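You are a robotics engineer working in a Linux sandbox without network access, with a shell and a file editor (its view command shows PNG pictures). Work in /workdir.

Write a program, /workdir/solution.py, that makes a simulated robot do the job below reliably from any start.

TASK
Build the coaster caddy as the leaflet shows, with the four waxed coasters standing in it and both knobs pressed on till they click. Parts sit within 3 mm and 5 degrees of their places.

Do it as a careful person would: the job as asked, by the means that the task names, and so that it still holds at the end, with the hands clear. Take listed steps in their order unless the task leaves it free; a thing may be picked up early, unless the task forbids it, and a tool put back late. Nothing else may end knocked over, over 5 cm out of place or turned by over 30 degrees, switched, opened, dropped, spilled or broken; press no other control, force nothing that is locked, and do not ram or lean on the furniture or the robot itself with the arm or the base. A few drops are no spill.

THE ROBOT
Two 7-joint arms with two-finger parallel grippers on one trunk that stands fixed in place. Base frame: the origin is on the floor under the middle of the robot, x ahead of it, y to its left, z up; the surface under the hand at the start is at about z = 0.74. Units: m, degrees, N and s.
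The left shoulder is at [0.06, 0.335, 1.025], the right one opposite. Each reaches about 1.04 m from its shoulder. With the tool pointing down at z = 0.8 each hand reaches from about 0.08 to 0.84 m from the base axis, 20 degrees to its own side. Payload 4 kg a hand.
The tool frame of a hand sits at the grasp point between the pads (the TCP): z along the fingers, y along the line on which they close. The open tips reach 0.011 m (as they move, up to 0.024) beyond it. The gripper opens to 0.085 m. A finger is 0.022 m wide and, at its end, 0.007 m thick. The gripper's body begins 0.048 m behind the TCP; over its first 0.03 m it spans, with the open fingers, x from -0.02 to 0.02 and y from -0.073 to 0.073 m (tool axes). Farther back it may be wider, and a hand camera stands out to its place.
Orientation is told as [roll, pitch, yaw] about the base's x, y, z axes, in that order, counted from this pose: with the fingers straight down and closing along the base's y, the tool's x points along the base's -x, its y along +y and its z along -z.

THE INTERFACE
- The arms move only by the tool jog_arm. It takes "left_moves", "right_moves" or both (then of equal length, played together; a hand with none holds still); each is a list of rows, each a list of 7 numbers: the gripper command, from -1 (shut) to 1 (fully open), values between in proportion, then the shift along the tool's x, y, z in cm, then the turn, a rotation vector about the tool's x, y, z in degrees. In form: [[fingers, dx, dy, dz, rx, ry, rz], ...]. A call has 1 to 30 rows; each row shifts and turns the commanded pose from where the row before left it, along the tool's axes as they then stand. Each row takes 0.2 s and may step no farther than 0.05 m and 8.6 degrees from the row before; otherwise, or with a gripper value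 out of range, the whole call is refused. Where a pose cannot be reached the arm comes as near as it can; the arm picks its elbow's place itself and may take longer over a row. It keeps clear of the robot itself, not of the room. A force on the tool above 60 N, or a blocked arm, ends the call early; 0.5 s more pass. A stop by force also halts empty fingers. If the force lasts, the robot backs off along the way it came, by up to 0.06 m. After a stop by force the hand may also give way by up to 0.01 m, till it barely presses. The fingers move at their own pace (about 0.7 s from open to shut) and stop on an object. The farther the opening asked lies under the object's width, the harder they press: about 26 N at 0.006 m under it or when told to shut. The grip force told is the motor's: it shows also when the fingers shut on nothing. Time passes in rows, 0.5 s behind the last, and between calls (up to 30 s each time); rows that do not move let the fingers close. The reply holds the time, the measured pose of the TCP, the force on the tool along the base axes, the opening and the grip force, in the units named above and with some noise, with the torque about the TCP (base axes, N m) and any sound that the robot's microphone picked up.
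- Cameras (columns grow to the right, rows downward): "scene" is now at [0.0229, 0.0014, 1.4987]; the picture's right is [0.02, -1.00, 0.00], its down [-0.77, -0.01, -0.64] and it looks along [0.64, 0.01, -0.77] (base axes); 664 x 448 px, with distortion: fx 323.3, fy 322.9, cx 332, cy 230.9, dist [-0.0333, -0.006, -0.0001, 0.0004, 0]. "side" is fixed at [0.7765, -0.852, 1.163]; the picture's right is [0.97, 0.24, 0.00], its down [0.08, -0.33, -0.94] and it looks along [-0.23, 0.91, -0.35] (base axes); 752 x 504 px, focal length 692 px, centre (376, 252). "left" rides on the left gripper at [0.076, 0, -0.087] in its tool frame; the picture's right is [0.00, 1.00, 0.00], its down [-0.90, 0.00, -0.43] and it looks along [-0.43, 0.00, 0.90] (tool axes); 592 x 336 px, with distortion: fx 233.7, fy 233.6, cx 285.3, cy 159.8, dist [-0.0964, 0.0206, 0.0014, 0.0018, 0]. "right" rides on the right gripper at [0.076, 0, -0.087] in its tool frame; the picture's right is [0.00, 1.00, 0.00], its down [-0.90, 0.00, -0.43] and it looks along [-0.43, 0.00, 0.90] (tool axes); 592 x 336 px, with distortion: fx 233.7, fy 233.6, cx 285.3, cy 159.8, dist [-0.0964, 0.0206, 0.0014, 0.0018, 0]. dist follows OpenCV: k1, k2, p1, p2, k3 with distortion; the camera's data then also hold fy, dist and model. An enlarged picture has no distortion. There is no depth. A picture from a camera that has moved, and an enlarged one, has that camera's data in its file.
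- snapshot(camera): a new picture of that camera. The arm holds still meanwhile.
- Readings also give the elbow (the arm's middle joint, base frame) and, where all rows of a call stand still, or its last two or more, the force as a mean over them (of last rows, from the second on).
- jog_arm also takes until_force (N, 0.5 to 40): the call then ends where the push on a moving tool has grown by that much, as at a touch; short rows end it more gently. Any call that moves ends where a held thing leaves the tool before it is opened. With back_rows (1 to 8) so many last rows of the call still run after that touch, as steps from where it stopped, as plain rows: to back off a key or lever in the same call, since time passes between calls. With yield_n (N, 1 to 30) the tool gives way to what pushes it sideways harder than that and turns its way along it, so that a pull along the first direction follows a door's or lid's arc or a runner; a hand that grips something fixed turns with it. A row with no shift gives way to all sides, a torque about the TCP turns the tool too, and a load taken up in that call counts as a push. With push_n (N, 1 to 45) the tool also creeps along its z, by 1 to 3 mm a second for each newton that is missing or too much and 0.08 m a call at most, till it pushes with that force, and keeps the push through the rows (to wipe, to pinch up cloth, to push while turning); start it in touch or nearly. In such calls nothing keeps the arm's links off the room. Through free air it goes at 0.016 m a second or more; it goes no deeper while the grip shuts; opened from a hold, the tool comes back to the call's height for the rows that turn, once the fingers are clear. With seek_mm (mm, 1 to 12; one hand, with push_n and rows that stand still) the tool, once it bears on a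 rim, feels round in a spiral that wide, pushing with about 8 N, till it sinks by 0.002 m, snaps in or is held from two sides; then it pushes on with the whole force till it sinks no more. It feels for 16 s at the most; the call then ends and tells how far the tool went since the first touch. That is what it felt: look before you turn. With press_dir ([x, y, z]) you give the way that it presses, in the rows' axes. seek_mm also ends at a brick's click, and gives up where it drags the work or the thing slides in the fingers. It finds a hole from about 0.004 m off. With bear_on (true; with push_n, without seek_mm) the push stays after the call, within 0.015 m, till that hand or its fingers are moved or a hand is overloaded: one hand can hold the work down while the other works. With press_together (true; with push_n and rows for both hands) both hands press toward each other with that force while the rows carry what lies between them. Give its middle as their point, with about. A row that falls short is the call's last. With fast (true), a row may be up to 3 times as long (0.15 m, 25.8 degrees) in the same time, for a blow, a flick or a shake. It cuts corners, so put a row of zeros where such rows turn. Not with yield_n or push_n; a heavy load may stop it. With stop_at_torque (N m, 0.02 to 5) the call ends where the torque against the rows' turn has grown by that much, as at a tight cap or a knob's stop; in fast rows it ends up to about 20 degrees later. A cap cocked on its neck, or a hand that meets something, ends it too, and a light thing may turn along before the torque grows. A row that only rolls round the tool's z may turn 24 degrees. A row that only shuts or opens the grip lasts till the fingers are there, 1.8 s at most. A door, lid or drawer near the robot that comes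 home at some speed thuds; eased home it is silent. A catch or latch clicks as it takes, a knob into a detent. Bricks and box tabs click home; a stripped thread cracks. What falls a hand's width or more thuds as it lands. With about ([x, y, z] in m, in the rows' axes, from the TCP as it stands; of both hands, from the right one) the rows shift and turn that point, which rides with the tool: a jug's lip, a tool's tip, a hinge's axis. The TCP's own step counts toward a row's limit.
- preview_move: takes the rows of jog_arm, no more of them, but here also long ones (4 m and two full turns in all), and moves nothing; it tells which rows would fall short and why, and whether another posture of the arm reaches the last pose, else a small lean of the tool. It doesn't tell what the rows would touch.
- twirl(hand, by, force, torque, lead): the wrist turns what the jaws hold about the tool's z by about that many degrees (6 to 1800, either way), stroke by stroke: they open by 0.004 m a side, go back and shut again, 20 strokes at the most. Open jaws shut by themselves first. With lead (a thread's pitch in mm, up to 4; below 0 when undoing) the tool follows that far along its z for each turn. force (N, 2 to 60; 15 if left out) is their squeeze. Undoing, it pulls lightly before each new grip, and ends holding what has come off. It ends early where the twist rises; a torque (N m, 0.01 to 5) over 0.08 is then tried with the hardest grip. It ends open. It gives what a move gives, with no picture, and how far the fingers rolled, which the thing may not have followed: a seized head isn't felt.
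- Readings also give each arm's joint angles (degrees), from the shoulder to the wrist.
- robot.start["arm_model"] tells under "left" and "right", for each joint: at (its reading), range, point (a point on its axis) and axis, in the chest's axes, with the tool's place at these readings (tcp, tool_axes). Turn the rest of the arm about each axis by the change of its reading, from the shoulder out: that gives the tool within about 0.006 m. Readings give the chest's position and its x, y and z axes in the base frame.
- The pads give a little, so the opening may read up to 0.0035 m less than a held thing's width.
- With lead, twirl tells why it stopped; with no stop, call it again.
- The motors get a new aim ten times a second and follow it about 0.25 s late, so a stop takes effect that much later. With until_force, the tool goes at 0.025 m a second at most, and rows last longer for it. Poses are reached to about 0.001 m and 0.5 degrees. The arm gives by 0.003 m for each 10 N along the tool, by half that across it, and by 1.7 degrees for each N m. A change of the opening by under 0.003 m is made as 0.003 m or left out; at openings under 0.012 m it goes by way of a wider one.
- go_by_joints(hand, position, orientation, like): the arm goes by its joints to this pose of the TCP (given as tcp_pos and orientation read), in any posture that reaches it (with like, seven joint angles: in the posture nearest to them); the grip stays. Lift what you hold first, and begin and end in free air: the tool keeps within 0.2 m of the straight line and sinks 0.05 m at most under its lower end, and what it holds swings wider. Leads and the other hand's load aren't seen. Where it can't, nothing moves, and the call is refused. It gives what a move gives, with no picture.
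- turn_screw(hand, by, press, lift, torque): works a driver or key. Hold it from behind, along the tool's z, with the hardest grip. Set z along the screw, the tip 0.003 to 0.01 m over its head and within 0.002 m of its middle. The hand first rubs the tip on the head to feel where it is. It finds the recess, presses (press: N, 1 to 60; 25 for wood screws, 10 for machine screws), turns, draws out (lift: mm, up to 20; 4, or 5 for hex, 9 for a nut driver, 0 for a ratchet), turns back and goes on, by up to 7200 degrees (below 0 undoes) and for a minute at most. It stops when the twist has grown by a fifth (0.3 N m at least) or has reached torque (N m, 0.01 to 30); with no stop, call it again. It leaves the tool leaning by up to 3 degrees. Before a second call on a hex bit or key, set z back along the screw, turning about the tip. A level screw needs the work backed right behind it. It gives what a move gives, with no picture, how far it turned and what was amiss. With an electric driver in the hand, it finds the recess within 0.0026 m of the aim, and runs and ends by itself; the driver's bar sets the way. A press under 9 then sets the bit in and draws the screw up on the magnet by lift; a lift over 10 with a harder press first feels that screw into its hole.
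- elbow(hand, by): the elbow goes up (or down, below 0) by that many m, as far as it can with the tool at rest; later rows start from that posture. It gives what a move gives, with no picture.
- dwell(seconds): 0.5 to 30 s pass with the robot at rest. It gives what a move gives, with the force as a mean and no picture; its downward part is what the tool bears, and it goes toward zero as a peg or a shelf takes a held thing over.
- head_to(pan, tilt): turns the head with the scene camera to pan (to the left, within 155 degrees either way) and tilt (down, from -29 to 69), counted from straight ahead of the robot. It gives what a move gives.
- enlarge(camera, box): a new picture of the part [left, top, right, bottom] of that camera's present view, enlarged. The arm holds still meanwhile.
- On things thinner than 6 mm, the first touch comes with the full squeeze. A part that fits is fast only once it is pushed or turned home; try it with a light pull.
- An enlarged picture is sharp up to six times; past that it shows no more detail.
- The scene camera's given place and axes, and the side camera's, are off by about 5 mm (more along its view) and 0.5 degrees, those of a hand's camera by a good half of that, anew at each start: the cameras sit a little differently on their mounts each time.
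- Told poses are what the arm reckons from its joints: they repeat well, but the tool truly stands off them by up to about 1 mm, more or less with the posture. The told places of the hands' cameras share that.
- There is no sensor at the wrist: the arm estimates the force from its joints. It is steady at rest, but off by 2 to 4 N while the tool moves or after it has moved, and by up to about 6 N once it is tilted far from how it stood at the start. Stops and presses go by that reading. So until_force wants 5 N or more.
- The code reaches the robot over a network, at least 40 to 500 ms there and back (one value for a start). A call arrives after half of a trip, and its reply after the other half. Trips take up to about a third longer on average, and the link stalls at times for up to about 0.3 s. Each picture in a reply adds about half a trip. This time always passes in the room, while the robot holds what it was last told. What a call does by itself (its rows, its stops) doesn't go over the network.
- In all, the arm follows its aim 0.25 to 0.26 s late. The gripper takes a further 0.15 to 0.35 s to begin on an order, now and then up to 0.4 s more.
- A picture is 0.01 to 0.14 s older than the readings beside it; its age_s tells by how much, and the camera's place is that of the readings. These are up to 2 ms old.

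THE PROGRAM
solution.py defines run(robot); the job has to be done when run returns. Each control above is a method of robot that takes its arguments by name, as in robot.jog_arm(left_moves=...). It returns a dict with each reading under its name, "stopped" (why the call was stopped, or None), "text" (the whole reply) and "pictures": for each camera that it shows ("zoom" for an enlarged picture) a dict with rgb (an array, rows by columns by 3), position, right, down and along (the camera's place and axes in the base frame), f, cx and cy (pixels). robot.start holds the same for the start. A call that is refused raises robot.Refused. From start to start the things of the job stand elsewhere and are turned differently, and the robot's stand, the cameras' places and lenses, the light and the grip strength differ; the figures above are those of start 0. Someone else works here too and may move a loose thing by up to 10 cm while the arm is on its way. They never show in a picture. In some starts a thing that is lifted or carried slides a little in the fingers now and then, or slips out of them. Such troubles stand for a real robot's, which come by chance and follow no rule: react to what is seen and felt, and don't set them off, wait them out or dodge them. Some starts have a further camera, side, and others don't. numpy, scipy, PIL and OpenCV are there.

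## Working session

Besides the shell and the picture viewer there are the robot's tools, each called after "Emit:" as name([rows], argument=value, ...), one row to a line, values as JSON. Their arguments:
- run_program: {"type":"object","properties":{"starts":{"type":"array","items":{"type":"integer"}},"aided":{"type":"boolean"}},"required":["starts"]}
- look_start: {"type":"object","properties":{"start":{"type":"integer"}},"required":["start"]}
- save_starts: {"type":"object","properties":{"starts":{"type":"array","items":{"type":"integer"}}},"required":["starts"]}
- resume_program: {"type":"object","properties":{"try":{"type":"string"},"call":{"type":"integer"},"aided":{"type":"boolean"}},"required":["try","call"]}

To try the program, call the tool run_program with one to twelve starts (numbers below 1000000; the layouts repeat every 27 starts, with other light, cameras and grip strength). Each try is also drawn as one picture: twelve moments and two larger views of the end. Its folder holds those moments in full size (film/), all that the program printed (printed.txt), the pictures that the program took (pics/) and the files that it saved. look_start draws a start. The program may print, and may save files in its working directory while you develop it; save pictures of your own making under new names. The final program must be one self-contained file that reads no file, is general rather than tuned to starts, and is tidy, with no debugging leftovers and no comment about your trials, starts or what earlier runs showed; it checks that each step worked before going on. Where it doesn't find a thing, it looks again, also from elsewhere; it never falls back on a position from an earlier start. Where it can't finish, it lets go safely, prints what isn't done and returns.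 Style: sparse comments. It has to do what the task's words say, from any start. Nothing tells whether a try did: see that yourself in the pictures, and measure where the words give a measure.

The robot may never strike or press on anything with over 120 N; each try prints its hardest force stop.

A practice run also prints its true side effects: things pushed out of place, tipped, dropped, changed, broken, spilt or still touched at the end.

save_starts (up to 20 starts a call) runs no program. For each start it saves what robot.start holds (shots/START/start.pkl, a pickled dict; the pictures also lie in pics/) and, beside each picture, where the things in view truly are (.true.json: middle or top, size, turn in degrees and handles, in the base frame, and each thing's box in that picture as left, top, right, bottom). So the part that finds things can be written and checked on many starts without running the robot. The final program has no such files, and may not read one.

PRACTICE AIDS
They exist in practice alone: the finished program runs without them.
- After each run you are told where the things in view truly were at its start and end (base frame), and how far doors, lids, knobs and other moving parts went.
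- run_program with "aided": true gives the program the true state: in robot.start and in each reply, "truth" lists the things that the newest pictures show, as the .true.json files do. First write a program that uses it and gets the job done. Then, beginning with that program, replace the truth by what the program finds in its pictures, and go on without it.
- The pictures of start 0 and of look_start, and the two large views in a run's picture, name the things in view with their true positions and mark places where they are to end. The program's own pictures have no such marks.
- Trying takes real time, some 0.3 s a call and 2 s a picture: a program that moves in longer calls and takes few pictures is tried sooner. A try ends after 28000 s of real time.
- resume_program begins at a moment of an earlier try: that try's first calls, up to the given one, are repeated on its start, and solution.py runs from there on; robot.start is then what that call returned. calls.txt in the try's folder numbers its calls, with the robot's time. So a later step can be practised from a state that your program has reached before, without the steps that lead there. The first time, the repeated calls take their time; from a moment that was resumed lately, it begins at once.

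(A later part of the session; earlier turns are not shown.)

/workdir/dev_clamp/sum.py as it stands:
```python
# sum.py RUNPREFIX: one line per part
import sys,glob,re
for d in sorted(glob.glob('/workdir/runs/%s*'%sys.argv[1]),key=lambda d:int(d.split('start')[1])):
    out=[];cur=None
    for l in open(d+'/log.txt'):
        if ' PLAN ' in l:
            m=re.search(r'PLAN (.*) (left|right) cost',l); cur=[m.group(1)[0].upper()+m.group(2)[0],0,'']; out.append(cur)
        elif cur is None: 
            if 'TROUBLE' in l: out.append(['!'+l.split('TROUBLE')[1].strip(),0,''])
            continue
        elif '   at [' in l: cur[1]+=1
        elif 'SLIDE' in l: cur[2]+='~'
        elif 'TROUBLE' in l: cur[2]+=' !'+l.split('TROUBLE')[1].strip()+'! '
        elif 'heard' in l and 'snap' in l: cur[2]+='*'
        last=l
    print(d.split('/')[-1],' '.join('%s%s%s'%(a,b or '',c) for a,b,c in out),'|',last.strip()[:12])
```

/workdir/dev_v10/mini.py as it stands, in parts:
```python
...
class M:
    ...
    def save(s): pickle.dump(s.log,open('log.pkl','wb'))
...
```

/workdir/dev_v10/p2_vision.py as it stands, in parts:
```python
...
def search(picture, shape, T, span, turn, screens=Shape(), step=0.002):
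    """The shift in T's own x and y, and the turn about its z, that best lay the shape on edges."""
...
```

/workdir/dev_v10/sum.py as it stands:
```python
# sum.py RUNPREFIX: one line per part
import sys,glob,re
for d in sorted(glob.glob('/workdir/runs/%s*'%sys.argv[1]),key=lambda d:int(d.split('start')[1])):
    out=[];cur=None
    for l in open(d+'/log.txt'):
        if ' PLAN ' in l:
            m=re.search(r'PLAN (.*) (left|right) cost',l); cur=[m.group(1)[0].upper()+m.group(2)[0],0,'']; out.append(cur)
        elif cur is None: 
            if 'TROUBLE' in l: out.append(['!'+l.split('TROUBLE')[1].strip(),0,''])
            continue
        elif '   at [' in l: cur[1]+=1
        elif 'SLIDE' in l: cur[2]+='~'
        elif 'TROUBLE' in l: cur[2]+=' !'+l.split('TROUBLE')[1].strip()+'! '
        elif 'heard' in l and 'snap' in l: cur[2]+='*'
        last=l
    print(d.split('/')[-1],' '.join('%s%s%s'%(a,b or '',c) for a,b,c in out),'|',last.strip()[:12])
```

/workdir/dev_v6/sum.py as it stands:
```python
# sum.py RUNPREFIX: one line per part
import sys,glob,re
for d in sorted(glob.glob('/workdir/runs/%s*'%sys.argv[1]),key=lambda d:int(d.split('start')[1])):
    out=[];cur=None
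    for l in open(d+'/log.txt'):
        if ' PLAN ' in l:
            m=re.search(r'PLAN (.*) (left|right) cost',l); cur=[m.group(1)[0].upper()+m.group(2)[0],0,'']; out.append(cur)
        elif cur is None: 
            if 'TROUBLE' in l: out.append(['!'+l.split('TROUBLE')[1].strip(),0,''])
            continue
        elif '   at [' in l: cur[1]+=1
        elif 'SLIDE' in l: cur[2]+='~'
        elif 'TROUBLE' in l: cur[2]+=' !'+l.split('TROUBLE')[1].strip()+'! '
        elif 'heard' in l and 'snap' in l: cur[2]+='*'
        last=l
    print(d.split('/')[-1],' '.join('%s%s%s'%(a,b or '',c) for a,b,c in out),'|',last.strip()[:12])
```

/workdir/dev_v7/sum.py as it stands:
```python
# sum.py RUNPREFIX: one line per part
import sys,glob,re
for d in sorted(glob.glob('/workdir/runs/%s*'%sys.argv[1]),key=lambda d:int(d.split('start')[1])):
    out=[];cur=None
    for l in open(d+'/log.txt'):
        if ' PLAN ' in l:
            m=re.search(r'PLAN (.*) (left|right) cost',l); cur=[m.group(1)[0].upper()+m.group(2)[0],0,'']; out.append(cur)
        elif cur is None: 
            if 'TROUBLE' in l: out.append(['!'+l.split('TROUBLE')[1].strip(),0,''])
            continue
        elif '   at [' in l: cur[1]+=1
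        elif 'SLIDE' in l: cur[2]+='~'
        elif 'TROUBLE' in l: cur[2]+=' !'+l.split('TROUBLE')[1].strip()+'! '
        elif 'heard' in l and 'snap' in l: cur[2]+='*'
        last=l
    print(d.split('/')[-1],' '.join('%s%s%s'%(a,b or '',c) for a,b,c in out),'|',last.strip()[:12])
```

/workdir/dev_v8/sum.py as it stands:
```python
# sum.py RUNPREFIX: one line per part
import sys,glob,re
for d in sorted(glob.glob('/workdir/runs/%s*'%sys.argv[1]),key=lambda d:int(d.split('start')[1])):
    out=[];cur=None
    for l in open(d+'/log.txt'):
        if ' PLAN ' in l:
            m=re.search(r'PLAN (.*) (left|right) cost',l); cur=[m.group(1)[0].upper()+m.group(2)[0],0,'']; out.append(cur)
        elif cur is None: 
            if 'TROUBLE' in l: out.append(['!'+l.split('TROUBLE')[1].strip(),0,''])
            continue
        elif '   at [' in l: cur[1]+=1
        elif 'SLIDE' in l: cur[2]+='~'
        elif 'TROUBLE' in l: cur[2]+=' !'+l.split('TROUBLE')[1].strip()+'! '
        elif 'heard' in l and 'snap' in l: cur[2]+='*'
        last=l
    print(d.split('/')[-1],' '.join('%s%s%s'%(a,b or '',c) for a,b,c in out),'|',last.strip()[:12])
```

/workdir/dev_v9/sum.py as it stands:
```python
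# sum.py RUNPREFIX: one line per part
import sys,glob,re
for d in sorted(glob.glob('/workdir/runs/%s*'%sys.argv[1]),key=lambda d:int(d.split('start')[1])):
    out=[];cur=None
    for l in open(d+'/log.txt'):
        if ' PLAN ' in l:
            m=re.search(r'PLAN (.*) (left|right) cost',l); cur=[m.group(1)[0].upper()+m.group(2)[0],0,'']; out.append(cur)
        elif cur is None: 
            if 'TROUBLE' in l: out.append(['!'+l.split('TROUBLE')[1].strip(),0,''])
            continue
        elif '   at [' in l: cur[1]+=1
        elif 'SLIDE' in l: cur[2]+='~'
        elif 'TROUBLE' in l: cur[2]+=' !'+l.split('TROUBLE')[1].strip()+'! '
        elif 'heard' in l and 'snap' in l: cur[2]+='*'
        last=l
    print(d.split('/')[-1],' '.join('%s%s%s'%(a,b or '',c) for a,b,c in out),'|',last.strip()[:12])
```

```bash
cd /workdir; python3 dev/sum.py 065 | sed 's/stopped in row.*as the tool got/F/' | cut -c1-600; grep -n "PLAN coaster\|DROP\|LOCATED\|  truth" runs/065_start148/log.txt | cut -c1-250
```

```text
065_start140 Er !the end piece slid down to its peg!  Er2 Er2 Rr !the rail slipped out!  Rl2 Rr2 Cr !the coaster slipped out!  Cr !the right hand was stopped: stopped in row 2 (right hand): the held thing left the tool; the commanded pose is now the measured one!  Cr Cr4 Cr5 Cr4 Cr4 Hr2 Kl2* Kr4* | 844 end
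065_start141 Er2 Er !the end piece slipped out!  Er Er2 Rr2 Rr2 Cr5 Cl4 Cl4 Cl !the coaster slipped out!  Cl4 Hr2 Kr2* Kr !the fingers didn't close on the knob!  Kr4* | 915 end
065_start142 Er !the end piece slipped out!  Er !the end piece slipped out!  El2 Rl2 Rl2 Cl4 Cl4 Cl4 Cr27 Hr2 Kr2* Kr2* | 806 end
065_start143 Er2 Er2 Rr2 Rr !the rail slipped out!  Rr Rr Rr2 Cr4 Cr4 Cr !the coaster slipped out!  Cl5 Cl4 Hr2 Kr2* Kr2* | 832 end
065_start144 Er !the end piece slipped out!  Er2 Er !the end piece slipped out!  Er El2 Rl2 Rr3 Cr4 Cr4 Cr4 Cr4 Hr2 Kr7* Kr2* | 844 end
065_start145 Er2 Er3 Rr2 Rr2 Cr4 Cr !the coaster slipped out!  Cl4 Cl4 Cl~ !the coaster slid in the fingers!  Cl4 Hl !the handle bar slipped out!  Hr Hr2 Kr3* Kr2* | 910 end
065_start146 Er !the end piece slipped out!  El4 Er2 Rr2 Rr2 Cr4 Cr4 Cr4 Cl !the coaster slipped out!  Cr15 Hr2 Kr2* Kr2* | 803 end
065_start147 Er2 Er3 Rr2 Rr !the rail slipped out!  Rr Rr2 Cr~ !the coaster slid in the fingers!  Cr !the coaster slipped out!  Cr Cr Cl Cr4 Cr !the coaster slipped out!  Cl Cl Cl5 Cl4 Cr4 Hr2 Kr2* Kl2* | 1172 end
065_start148 Er2 Er2 Rr2 Rr2 Cr4 Cr4 Cr !the coaster slipped out!  Cr Cl Cl~ !the coaster slid in the fingers!  Cl4 Cl4 Hl2 Kl !the knob slipped out!  Kr3* Kr !the knob slipped out!  Kl2* | 1050 end
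065_start149 Er~ !the end piece slid in the fingers!  Er2 Er2 Rr !the rail slipped out!  Rl2 Rr2 Cr4 Cr4 Cr !the coaster slipped out!  Cr4 Cl4 Hr2 Kr2* Kr3* | 858 end
065_start150 Er2 Er2 Rr !the rail slipped out!  Rr2 Rr2 Cr4 Cr !the coaster slipped out!  Cr Cr Cr Cr7 Cr7 Cr5 Hl2 Kr2* Kr2* | 898 end
065_start151 Er~ !the end piece slid in the fingers!  Er~ !the end piece slid in the fingers!  Er~ !the end piece slid in the fingers!  El2 Er !the end piece slipped out!  Er3 Rr2 Rr2 Cr4 Cr4 Cr4 Cr !the coaster slipped out!  Cr4 Hr2 Kr9* Kr4* | 861 end
203: 251 PLAN coaster Grip right cost 2.23 part (433.7 59.6 745.0 | [0.  0.  0.5]) grip (43.2 -0.0 102.6 | [  0. -20. 180.]) rock 0 seat (39.0 0.0 -14.0 | [  0.   0. -90.]) 2
248: 304 PLAN coaster Grip right cost 4.25 part (433.3 105.6 745.0 | [0.  0.  0.5]) grip (40.2 -0.0 103.6 | [  0. -10. 180.]) rock 0 seat (13.0 0.0 -14.0 | [  0.   0. -90.]) 2
292: 351 PLAN coaster Grip right cost 4.39 part (432.8 151.6 745.0 | [0.  0.  0.5]) grip (-43.2 0.0 102.6 | [  0. -20.   0.]) rock 0 seat (-13.0 0.0 -14.0 | [  0.   0. -90.]) 2
334: 409 LOCATED coaster True loose [('(385.5 -30.6 747.1 | [-75.4  -0.2   0.5])', array([385. ,  15.4, 759.1]))] fitted 6
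335: 409       truth [([0.435, 0.199, 0.792], 0.0, 90), ([0.384, 0.015, 0.759], 0.0, 15), ([0.455, -0.122, 0.793], -10.0, 90), ([0.46, -0.096, 0.793], -10.0, 90), ([0.646, -0.056, 0.873], -89.0, 0)]
338: 415 PLAN coaster Drag right cost -0.88 part (385.5 -30.6 747.1 | [-75.4  -0.2   0.5]) grip (-0.0 -23.7 47.5 | [90. 90.  0.]) rock 15 seat False 0.0
384: 471 LOCATED coaster True loose [('(278.7 45.2 747.5 | [-90.    0.  -82.8])', array([325.8,  51.2, 747.5]))] fitted 6
385: 471       truth [([0.435, 0.199, 0.792], 0.0, 90), ([0.325, 0.051, 0.747], -82.0, 0), ([0.455, -0.122, 0.793], -10.0, 90), ([0.46, -0.096, 0.793], -10.0, 90), ([0.646, -0.056, 0.873], -89.0, 0)]
388: 475 PLAN coaster Pivot left cost 0.32 part (278.7 45.2 747.5 | [-90.    0.  -82.8]) grip (-30.4 -22.5 -18.5 | [-120.7   82.2  149.1]) rock 0 seat False 0.0
406: 500 PLAN coaster Grip left cost 4.09 part (369.3 51.6 740.0 | [ 0.   0.  90.5]) grip (-43.2 0.0 102.6 | [  0. -20.   0.]) rock 0 seat (-13.0 0.0 -14.0 | [  0.   0. -90.]) 2
434: 546 PLAN coaster Grip left cost 4.05 part (294.4 -293.0 740.0 | [  0.    0.  -30.2]) grip (-40.2 0.0 103.6 | [  0. -10.   0.]) rock 0 seat (-13.0 0.0 -14.0 | [  0.   0. -90.]) 2
481: 587 PLAN coaster Grip left cost 4.50 part (432.4 197.6 745.0 | [0.  0.  0.5]) grip (-40.2 0.0 103.6 | [  0. -10.   0.]) rock 0 seat (-39.0 0.0 -14.0 | [  0.   0. -90.]) 2
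592: 782 DROP knob row 10 of 32 held (291.7 -62.8 769.9 | [ 0.1  0.1 13.4])
624: 823 LOCATED knob True loose [('(265.5 -77.7 740.0 | [ 0.   0.  70.7])', array([265.5, -77.7, 751. ]))] fitted 9
625: 823       truth [([0.304, -0.23, 0.751], 146.0, 0), ([0.265, -0.078, 0.751], -171.0, 0)]
678: 944 DROP knob row 7 of 26 held (304.4 -230.9 791.0 | [-0.  -0.2  0. ])
706: 973 LOCATED knob True loose [('(299.8 -229.2 750.0 | [  90.     0.  -104.2])', array([ 289.1, -226.5,  750. ]))] fitted 10
707: 973       truth [([0.289, -0.226, 0.75], 76.0, 90), ([0.462, -0.072, 0.915], 169.0, 0)]
```

```bash
cd /workdir; ls runs/065_start148/pics | tail -22 | tr '\n' ' '; grep -n "snapshot" runs/065_start148/log.txt | tail -24 | awk '{print $3,$5}' | tr '\n' ' '
```

```text
463_right.json 463_right.png 467_right.json 467_right.png 486_right.json 486_right.png 491_right.json 491_right.png 498_right.json 498_right.png 506_right.json 506_right.png 512_right.json 512_right.png 518_right.json 518_right.png 528_left.json 528_left.png 534_left.json 534_left.png 539_left.json 539_left.png #330 left #339 left #345 left #350 left #354 left #361 left #367 left #372 left #383 right #389 right #395 right #402 right #408 right #413 right #417 right #435 right #440 right #447 right #454 right #460 right #466 right #476 left snapshot  snapshot  
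```

```bash
cd /workdir; python3 - <<'E'
from PIL import Image
import glob
fs=sorted(glob.glob('runs/065_start148/pics/*.png'))
import re
sel=[f for f in fs if re.search(r'/(3[6-9]\d|40\d|41\d|42\d|43\d|44\d)_',f)]
print([f.split('/')[-1] for f in sel])
sel=sel[:12]
W=Image.new('RGB',(592*3,336*4))
for i,f in enumerate(sel): W.paste(Image.open(f).resize((592,336)),(592*(i%3),336*(i//3)))
W.save('tmp/o.png')
E
```

```text
['361_left.png', '367_left.png', '371_left.png', '375_left.png', '385_left.png', '391_left.png', '396_left.png', '401_left.png', '408_left.png', '415_left.png', '420_left.png', '431_right.png', '438_right.png', '444_right.png']
```

View /workdir/tmp/o.png

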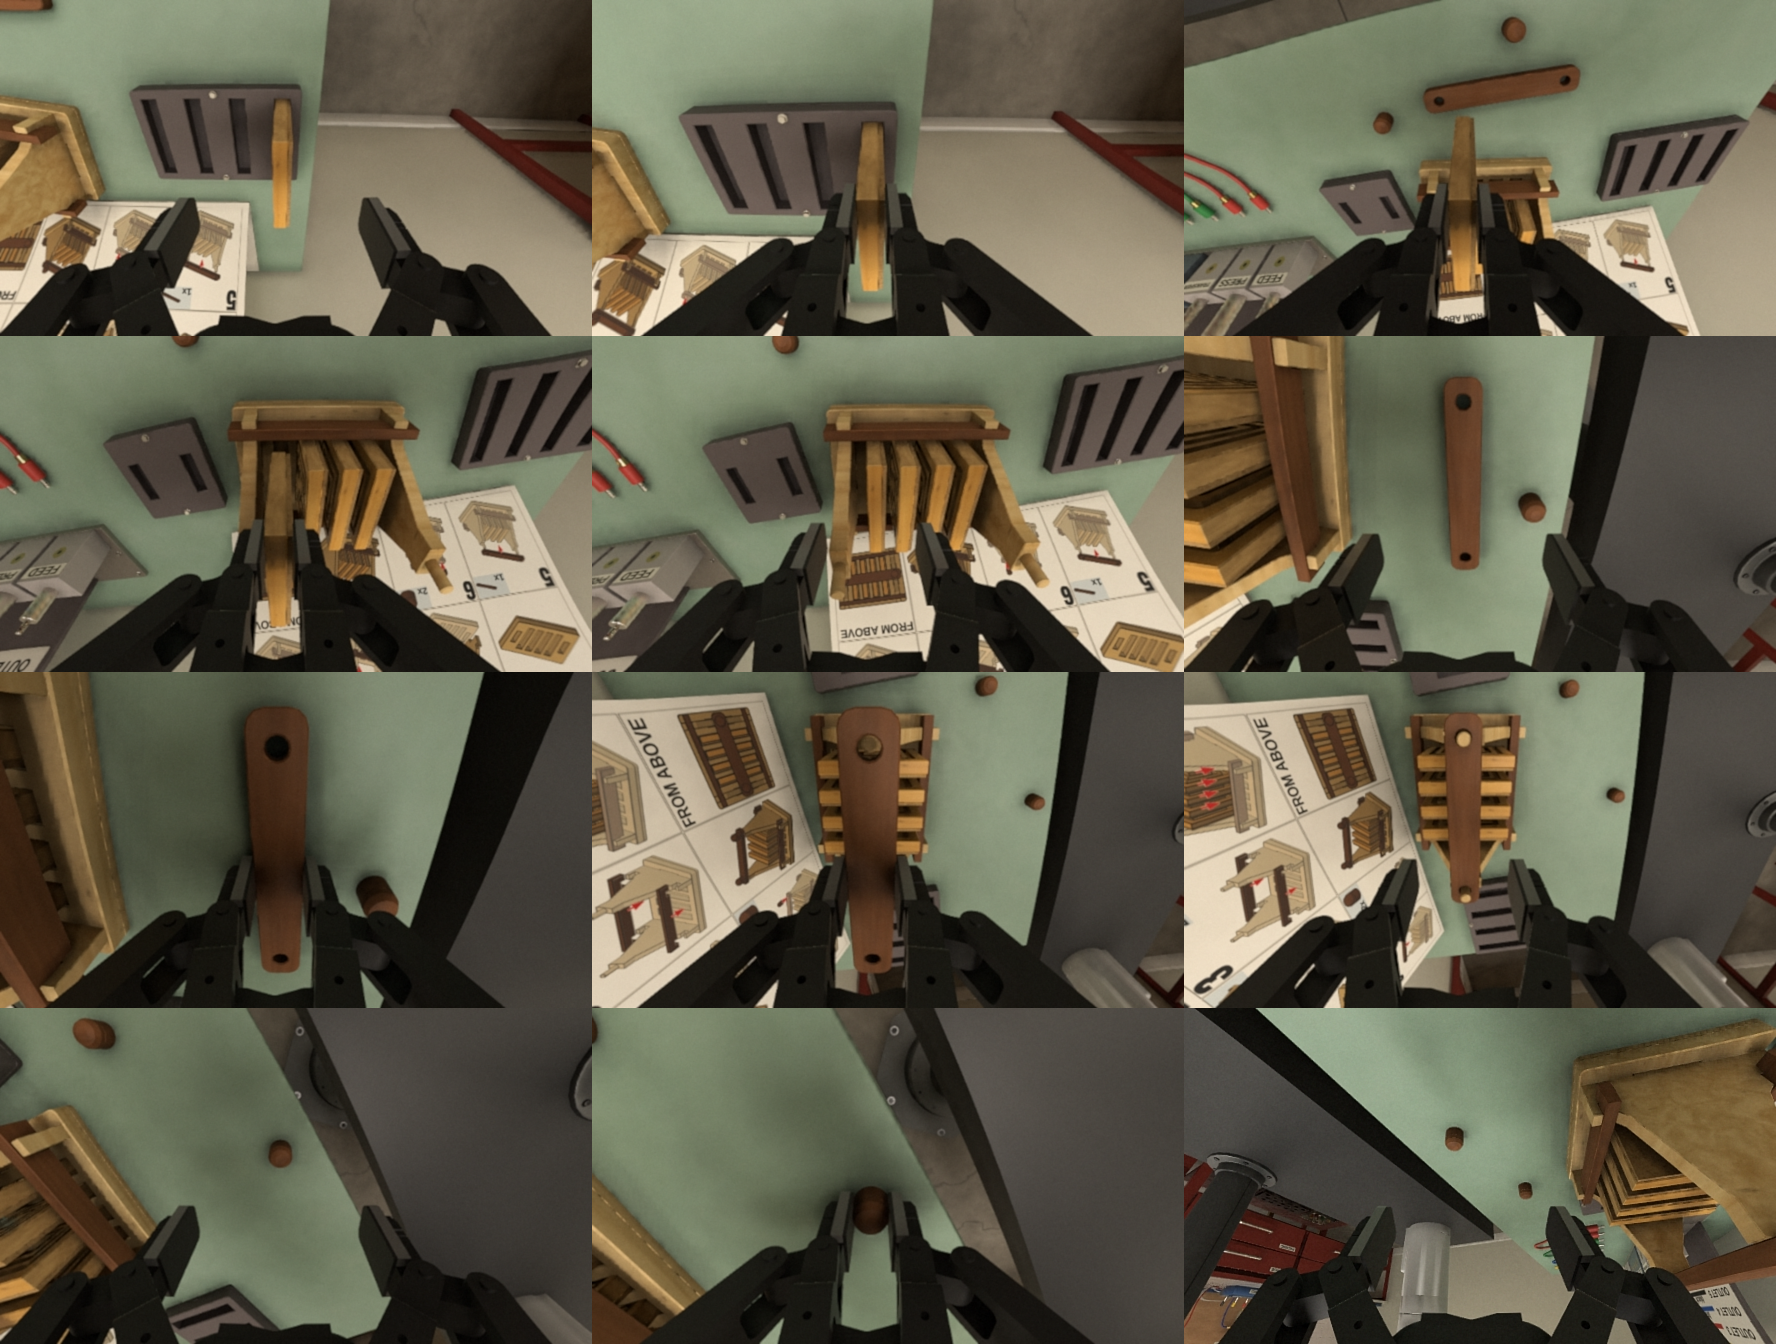

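```bash
cd /workdir; python3 - <<'E'
from PIL import Image, ImageEnhance
import numpy as np
def g(f,b,k): 
    im=Image.open('runs/065_start148/pics/'+f).crop(b); a=np.asarray(im.convert('RGB'))/255.; im=Image.fromarray((a**0.6*255).astype('uint8')); return im.resize((im.width*k,im.height*k),Image.LANCZOS)
a=g('385_left.png',(230,100,430,230),4); b=g('431_right.png',(370,80,570,210),4); 
c=g('444_right.png',(370,100,570,230),4)
W=Image.new('RGB',(1600,520)); W.paste(a,(0,0)); W.paste(g('431_right.png',(390,100,590,230),4),(800,0)); W.save('tmp/o.png')
E
```

```text
(no output)
```

View /workdir/tmp/o.png

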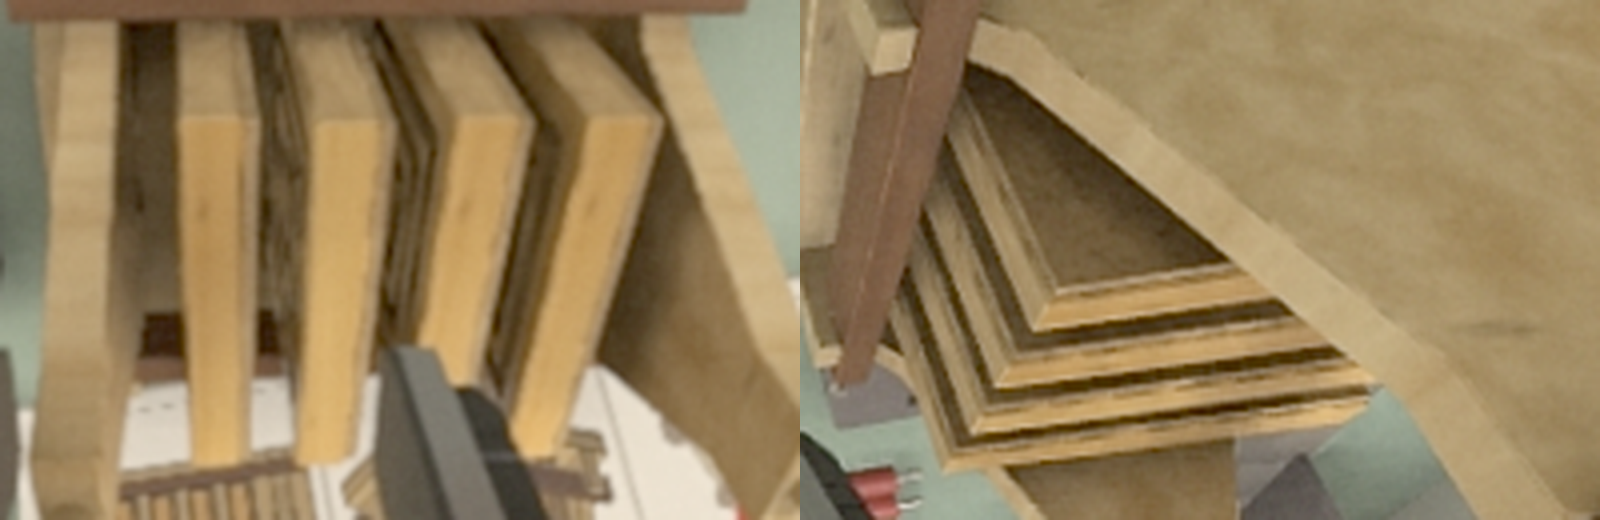

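```bash
cd /workdir; show(){ awk -v pat="$2" -v k="$3" '/ PLAN /{ if ($0 ~ pat) {c++}; on=(c==k && $0 ~ pat)} on' runs/$1/log.txt | grep -v "preview\|snapshot" | sed 's/J \[[^]]*\]//; s/stopped in row//; s/(right hand): //; s/(left hand): //' | cut -c1-${4:-170}; }; show 065_start142 "PLAN coaster" 4 | head -90
```

```text
 498 PLAN coaster Grip right cost 4.36 part (484.1 196.9 745.0 | [0.  0.  0.4]) grip (-43.2 0.0 102.6 | [  0. -20.   0.]) rock 0 seat (39.0 0.0 -14.0 | [  0.   0. -90.]) 
 499   #271 t494 r 1  [0.1306, -0.7496, 1.079] [-0.1, 0.1, -130.0] F [-1.4, 0.5, -0.6] w 0.0853   
 504   #272 t501 r 27  [0.3889, 0.0314, 0.941] [6.5, -15.2, -23.2] F [-1.3, 0.5, -0.8] w 0.0853   
 505   #273 t503 r 5  [0.4404, 0.1968, 0.9133] [-0.2, -20.1, 0.3] F [-0.1, 0.1, 1.5] w 0.0853   
 506     fit check_base sup 0.93 m 0.71 n 278 chg [-1.26  1.5  -0.   -0.04  0.   -0.19] (454.5 -93.4 760.0 | [-0.   0.  -0.2])
 506     fit check_part sup 0.99 m 0.85 n 92 chg [ 1.74  1.99 -0.52 -0.02  0.11 -0.65] (485.8 198.9 744.5 | [-0.   0.1 -0.7])
 506     fit check_part sup 0.99 m 0.85 n 92 chg [-0.21 -0.01 -0.56 -0.01  0.11 -0.66] (485.9 198.9 744.4 | [-0.   0.1 -0.7])
 508   #276 t507 r 4  [0.4423, 0.2004, 0.9134] [0.1, -19.8, -0.3] F [-1.8, -1.5, 0.0] w 0.0315   
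 510   #277 t510 r 14 {'until_force': 10} [0.4428, 0.199, 0.847] [0.0, -19.8, -0.3] F [0.2, -1.6, 1.3] w 0.0315   
 511   #278 t512 r 2  [0.4428, 0.199, 0.8472] [0.0, -19.8, -0.3] F [0.2, -1.6, 1.7] w 0.0151   
 519   #281 t519 r 27  [0.4215, -0.0036, 1.0322] [-2.2, -23.3, -9.5] F [1.8, -0.6, 1.1] w 0.0147   
 521   #282 t520 r 4  [0.4141, -0.0428, 1.0307] [-2.1, -23.4, -9.9] F [-0.5, -0.2, 0.6] w 0.0147   
 526   #283 t526 r 24 {'until_force': 9} [0.4135, -0.0426, 0.9151] [-2.2, -23.3, -9.9] F [-1.4, -2.5, 0.2] w 0.0147   
 527     held [ 1 ] weight 3.18
 527     fit sight sup 1.00 m 0.74 n 86 chg [ 0.   -0.04  0.    0.    0.    0.  ] (413.6 -42.6 914.9 | [-177.8   23.4  170.1])
 528     fit check_base sup 0.93 m 0.73 n 749 chg [ 1.23 -0.35  0.21  0.19  0.07  0.36] (455.8 -93.7 760.2 | [0.2 0.1 0.4])
 528       HELD true-believed [-0.9 -0.  -0. ] tilt 88 rel [-1.1  0.2  0. ]
 530   #286 t529 r 7 {'until_force': 7} [0.4144, -0.0429, 0.9026] [-2.2, -23.3, -9.4] F [-0.1, -0.8, -0.8] w 0.0147   
 530       at [-0.2   0.08] h 57.3
 533   #287 t533 r 17 {'until_force': 7} [0.4165, -0.0432, 0.8638] [-2.2, -23.3, -9.4] F [-2.1, -1.7, 0.5] w 0.0147   
 533       at [0.12 0.15] h 18.5
 535   #288 t535 r 7 {'until_force': 7} [0.4152, -0.043, 0.8587] [-2.2, -23.3, -9.4] F [0.3, -1.6, 0.2] w 0.0147   
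 535       at [0.73 0.12] h 13.4
 537   #289 t537 r 17 {'until_force': 7} [0.413, -0.042, 0.858] [-2.0, -23.0, -9.4] F [0.3, 0.4, 4.0] w 0.0151  STOP  8 F
 537       at [-0.86  1.1 ] h 12.4
 540   #290 t539 r 20 {'until_force': 7} [0.4129, -0.0428, 0.86] [-2.0, -22.5, -9.3] F [-0.7, -1.6, 3.3] w 0.0151  STOP  8 F
 540       at [-3.93  0.37] h 14.0
 542   #291 t542 r 8 {'until_force': 7} [0.4143, -0.0448, 0.862] [-1.9, -21.5, -9.5] F [-1.2, -0.5, 0.9] w 0.0151  STOP  8 F
 542       at [-4.92 -1.34] h 15.2
 545   #292 t544 r 8 {'until_force': 7} [0.4164, -0.0435, 0.8595] [-1.8, -23.4, -9.5] F [1.0, -1.3, -0.8] w 0.0151   
 545       at [0.79 0.53] h 14.3
 547   #293 t546 r 18 {'until_force': 7} [0.4124, -0.0426, 0.8577] [-1.8, -23.4, -9.5] F [-0.7, -0.6, 3.1] w 0.0151  STOP  8 F
 547       at [-0.65  0.72] h 12.5
 550   #294 t548 r 20 {'until_force': 7} [0.4123, -0.0439, 0.8622] [-1.8, -23.0, -9.6] F [0.5, 0.0, 4.6] w 0.0151  STOP  8 F
 550       at [-4.42 -0.67] h 16.6
 553   #295 t551 r 10 {'until_force': 7} [0.4154, -0.0441, 0.8613] [-1.9, -23.0, -9.6] F [-1.7, -2.1, 5.9] w 0.0151   
 553       at [-1.34 -0.52] h 15.7
 555   #296 t552 r 5 {'until_force': 7} [0.4154, -0.0439, 0.8607] [-1.9, -23.2, -9.5] F [-2.1, -0.1, 5.5] w 0.0151   
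 555       at [-1.02 -0.24] h 15.3
 558   #297 t555 r 19 {'until_force': 7} [0.4149, -0.0436, 0.8605] [-1.9, -23.2, -9.6] F [-0.4, -1.7, 1.3] w 0.0151  STOP  9 F
 558       at [-1.57 -0.11] h 15.1
 561   #298 t556 r 6 {'until_force': 7} [0.4158, -0.0438, 0.861] [-2.0, -23.5, -9.5] F [-0.4, -1.6, 5.5] w 0.0151   
 561       at [-0.12 -0.26] h 15.9
 562   #299 t558 r 5 {'until_force': 7} [0.4155, -0.0436, 0.8607] [-2.0, -23.5, -9.5] F [-1.4, -0.6, 5.4] w 0.0151   
 562       at [-0.45 -0.11] h 15.6
 564   #300 t560 r 5 {'until_force': 7} [0.4158, -0.0437, 0.8605] [-2.0, -23.3, -9.5] F [-1.2, 0.6, 3.1] w 0.0151   
 564       at [-0.49 -0.16] h 15.2
 566   #301 t562 r 19 {'until_force': 7} [0.413, -0.0427, 0.8584] [-1.9, -23.3, -9.5] F [0.1, -2.1, 0.9] w 0.0151  STOP  8 F
 566       at [-0.98  0.53] h 13.1
 568   #302 t564 r 6 {'until_force': 7} [0.4146, -0.044, 0.8614] [-1.9, -22.8, -9.6] F [-0.8, -1.1, 4.5] w 0.0151   
 568       at [-2.49 -0.57] h 15.7
 570   #303 t565 r 5 {'until_force': 7} [0.415, -0.044, 0.8614] [-1.9, -22.8, -9.6] F [-0.3, -0.8, 5.1] w 0.0151   
 570       at [-2.1 -0.5] h 15.7
 571   #304 t567 r 5 {'until_force': 7} [0.4152, -0.0438, 0.861] [-2.0, -22.8, -9.6] F [-1.0, -1.7, 5.9] w 0.0151   
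 571       at [-1.94 -0.46] h 15.3
 574   #305 t569 r 19 {'until_force': 7} [0.4144, -0.0439, 0.8614] [-1.9, -23.3, -9.7] F [-0.6, -1.2, 2.5] w 0.0151  STOP  8 F
 574       at [-1.84 -0.58] h 16.1
 576   #306 t571 r 7 {'until_force': 7} [0.4156, -0.0436, 0.8598] [-1.9, -23.4, -9.6] F [0.1, -1.6, 0.2] w 0.0151   
 576       at [-0.47  0.01] h 14.6
 580   #307 t573 r 18 {'until_force': 7} [0.4123, -0.0429, 0.8587] [-1.9, -23.5, -9.7] F [-1.8, -1.5, 4.3] w 0.0151  STOP  8 F
 580       at [-2.06  0.04] h 13.5
 580       at [-2.06  0.04] h 13.5
 583   #308 t577 r 14  [0.4109, -0.0429, 0.9138] [-1.9, -23.1, -9.7] F [-1.3, 0.6, -0.1] w 0.0151   
 584   #309 t578 r 2  [0.4151, -0.0428, 0.9175] [-1.9, -23.1, -9.7] F [0.6, -1.9, -0.8] w 0.0151   
 586   #310 t579 r 1 {'until_force': 9} [0.4145, -0.0432, 0.9143] [-2.0, -23.1, -9.6] F [-0.8, -1.4, -0.5] w 0.0151   
 587     held [ 1 ] weight 3.18
 587     fit sight sup 0.98 m 0.81 n 86 chg [-0.   -0.03 -0.    0.19 -0.   -0.11] (414.6 -43.0 914.5 | [-177.9   23.1  170.4])
 587     fit check_base sup 0.93 m 0.76 n 761 chg [-2.17  0.71 -0.48  0.13  0.1   1.07] (453.6 -93.0 759.5 | [0.1 0.1 1.1])
 587       HELD true-believed [-0.6  0.   0.6] tilt 88 rel [-1.  -0.1  0.6]
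 589   #313 t582 r 8 {'until_force': 7} [0.4111, -0.0432, 0.9021] [-2.0, -23.0, -8.4] F [-1.2, -1.1, 0.6] w 0.0151   
 589       at [-0.87 -0.24] h 56.5
 593   #314 t586 r 16 {'until_force': 7} [0.4129, -0.0431, 0.8638] [-2.0, -23.0, -8.4] F [-2.3, -1.2, -0.7] w 0.0151   
 593       at [-0.91  0.14] h 18.2
 595   #315 t588 r 7 {'until_force': 7} [0.4126, -0.0429, 0.859] [-1.9, -23.0, -8.4] F [-0.7, -0.3, 0.6] w 0.0151   
 595       at [0.63 0.49] h 13.4
 598   #316 t592 r 17 {'until_force': 7} [0.4158, -0.0435, 0.8484] [-2.0, -19.6, -8.2] F [-1.8, -2.1, 0.9] w 0.0151  STOP  15 F
 598       at [-1.36  0.29] h 0.1
 600   #317 t593 r 2  [0.4164, -0.0436, 0.8486] [-1.9, -19.6, -8.2] F [-3.1, -1.4, 0.8] w 0.0199   
 602   #318 t595 r 9  [0.4168, -0.0423, 0.9187] [-1.9, -19.6, -8.2] F [-1.9, -1.9, -0.9] w 0.0199   
 603   #319 t597 r 2  [0.417, -0.0418, 0.9186] [-1.9, -19.6, -8.2] F [-2.3, -1.4, -1.8] w 0.05   
 605     fit check_base sup 0.91 m 0.73 n 832 chg [-1.07  0.56  0.13  0.07  0.14  0.05] (452.5 -92.5 760.1 | [0.1 0.1 0.1])
 605     fit sits_right sup 1.00 m 0.85 n 97 chg [-0.01 -0.52 -0.64 -0.14 -0.2  -0.31] (458.5 -54.5 745.4 | [-0.1 -0.2 -9.2])
 605     fit sits_right sup 1.00 m 0.82 n 8 chg [-0.   -0.   -0.01  0.    0.01 -0.  ] (458.5 -54.5 745.3 | [-0.1 -0.2 -9.2])
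 605       true caddy base [  0.5  -0.4 -10. ] yaw -0.1 tilt 0
 605       true waxed coaster [38.8  0.6 33. ] yaw -90.1 tilt 90
 605       true waxed coaster [12.5  0.5 33. ] yaw -90.1 tilt 90
 605       true waxed coaster [-12.8   0.6  33. ] yaw -90.1 tilt 90
 605       true waxed coaster [-38.9  -0.5  33. ] yaw -89.1 tilt 90
 605       true caddy end piece [-65.4   0.4  71. ] yaw 179.9 tilt 0
 605       true caddy rail [  0.  -55.1  27. ] yaw 179.9 tilt 0
```

```bash
cd /workdir; sed -n 56,165p dev/p2_vision.py; cat dev/p[0-9]_*.py | awk '{n=length($0); if(n>120)a++; if(n>130)b++; if(n>140)c++} END{print a,b,c}'
```

```text
        hidden = np.zeros(len(points), bool)
        for solid in self.hand.solids + screens.solids:
            hidden |= solid.hides(points, self.eye)
        return hidden

    def visible(self, shape, screens):
        """The marks of a placed shape that this camera sees, moved onto their bevels."""
        m = shape.marks
        view = self.eye - m["at"]
        f1, f2 = (m["n1"] * view).sum(1), (m["n2"] * view).sum(1)
        outline = f1 * f2 < 0
        keep = outline | ((f1 > 0) & (f2 > 0) & ~m["smooth"])
        keep &= self.inside(self.project(m["at"])) & (abs((unit(view) * m["along"]).sum(1)) < 0.97)
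        m, f1, f2, outline = m[keep], f1[keep], f2[keep], outline[keep]
        blocked = self.hidden(m["at"] + (m["n1"] + m["n2"]) * 0.0004, screens + shape)
        back = np.where(outline, np.where((f1 > 0) == (f1 + f2 > 0), 1.0, 0.0), 0.5)[:, None]
        m["at"] -= m["bevel"][:, None] * (back * m["n1"] + (1 - back) * m["n2"])
        return m[~blocked]

    def normals(self, marks):
        """The marks' pixels, and the directions along and across their edges there."""
        pixels = self.project(marks["at"])
        along = (self.project(marks["at"] + marks["along"] * MM) - pixels)
        return pixels, along, unit(along)[:, ::-1] * [1, -1]

    def edges_near(self, marks, reach):
        """Offsets (pixels) and strengths of the tone changes across each mark."""
        pixels, along, across = self.normals(marks)
        offsets = np.arange(-reach - 1.5, reach + 1.6, 0.5)
        line = pixels[:, None] + offsets[:, None] * across[:, None]
        rgb = sum(sample(self.rgb, line + k * along[:, None]) for k in (-1.0, -0.5, 0.0, 0.5, 1.0)) / 5
        tones = tones_of(rgb)
        change = norm(tones[:, 2:] - tones[:, :-2])
        slope = change * (rgb[:, 2:] + rgb[:, :-2]).mean(-1)
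        left, mid, right = slope[:, :-2], slope[:, 1:-1], slope[:, 2:]
        peak = (mid > left) & (mid >= right)
        exact = offsets[2:-2] + 0.25 * (left - right) / np.minimum(left - 2 * mid + right, -1e-9)
        return across, np.where(peak, exact, 0.0), np.where(peak, change[:, 1:-1], 0.0)

    @cached_property
    def edges(self):
        """How clearly an edge of each of eight directions runs through each pixel."""
        gx, gy = (cv2.Sobel(self.tones, cv2.CV_32F, *d, scale=0.125) for d in ((1, 0), (0, 1)))
        xx, xy, yy = (gx * gx).sum(2), (gx * gy).sum(2), (gy * gy).sum(2)
        energy = xx + yy + 1e-9
        clear = energy / (energy + 0.035 ** 2)
        return np.array([clear * ((xx * np.cos(a) ** 2 + 2 * xy * np.cos(a) * np.sin(a) + yy * np.sin(a) ** 2) / energy) ** 4
                         for a in np.arange(8) * np.pi / 8], np.float32)

    def depth(self, shape):
        """How far ahead each pixel meets the hand or this shape."""
        rays = self.rays(np.indices(self.size).T.reshape(-1, 2)).reshape(*self.size[::-1], 3)
        depth = np.full(rays.shape[:2], 9.0, np.float32)
        for solid in self.hand.solids + shape.solids:
            near = self.without(np.ones_like(depth), Shape([solid]), False) == 0
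            slope = rays[near] @ solid.planes[:, :3].T
            enter = np.where(slope < -1e-6, (solid.planes[:, :3] @ self.eye + solid.planes[:, 3]) / -np.minimum(slope, -1e-6), 0)
            depth[near] = np.minimum(depth[near], enter.max(1))
        return depth

    @cached_property
    def woods(self):
        """How much each pixel looks like pale wood or walnut, judged against the green bench."""
        pixels = self.project(BENCH)
        tones = sample(self.tones, pixels[None, self.inside(pixels)])[0]
        tones = tones[tones[:, 0] > np.percentile(tones[:, 0], 30)]
        bench = np.median(tones[tones[:, 1] <= np.percentile(tones[:, 1], 15)], 0)
        red, yellow = (self.tones[..., 1] - bench[1]) / 2, self.tones[..., 2] - bench[2]
        overexposed = ramp(self.rgb[..., 0], 250, 258)
        wood = np.maximum(ramp(red, 0.15, 0.25), overexposed) * ramp(yellow, 0.0, 0.1) * ramp(red, 0.85, 0.7)
        return {"pale": wood * ramp(red - yellow, 0.22, 0.14) * ramp(yellow, 1.1, 0.9),
                "walnut": wood * ramp(red - yellow, 0.1, 0.18) * ramp(red, 0.28, 0.38)}

    def without(self, image, shape, hand=True):
        image = image.copy()
        for solid in self.hand.solids * hand + shape.solids:
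            ahead = solid.wire[self.pixel_size(solid.wire) > 2e-5]
            if len(ahead) > 2:
                cv2.fillConvexPoly(image, cv2.convexHull(self.project(ahead).clip(-3000, 3000).astype(np.int32)), 0)
        return image


def ramp(values, zero, one):
    return np.clip((values - zero) / (one - zero), 0, 1).astype(np.float32)


def widened(layers, blur):
    disc = cv2.getStructuringElement(cv2.MORPH_ELLIPSE, (2 * int(round(blur / 2)) + 1,) * 2)
    return np.array([cv2.GaussianBlur(cv2.dilate(layer, disc), (0, 0), blur / 2) for layer in layers])


def direction_of(x, y):
    return np.rint(np.arctan2(y, x) * np.float32(8 / np.pi)).astype(np.int32) & 7


def sample(image, pixels):
    parts = np.array_split(pixels.astype(np.float32), len(pixels) // 30000 + 1)
    return np.concatenate([cv2.remap(image, p[..., 0], p[..., 1], cv2.INTER_LINEAR, borderMode=cv2.BORDER_REPLICATE) for p in parts])


# ---------------------------------------------------------------- fitting

def spread(x, y, z, roll, pitch, yaw):
    """Standard deviations of a pose along its own axes, from mm and degrees."""
    return np.maximum(np.r_[np.array([x, y, z]) * MM, np.radians([roll, pitch, yaw])], 1e-6)


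@dataclass
class Guess:
    """A shape at a pose that a fit may change by about its spread."""
54 20 3
```

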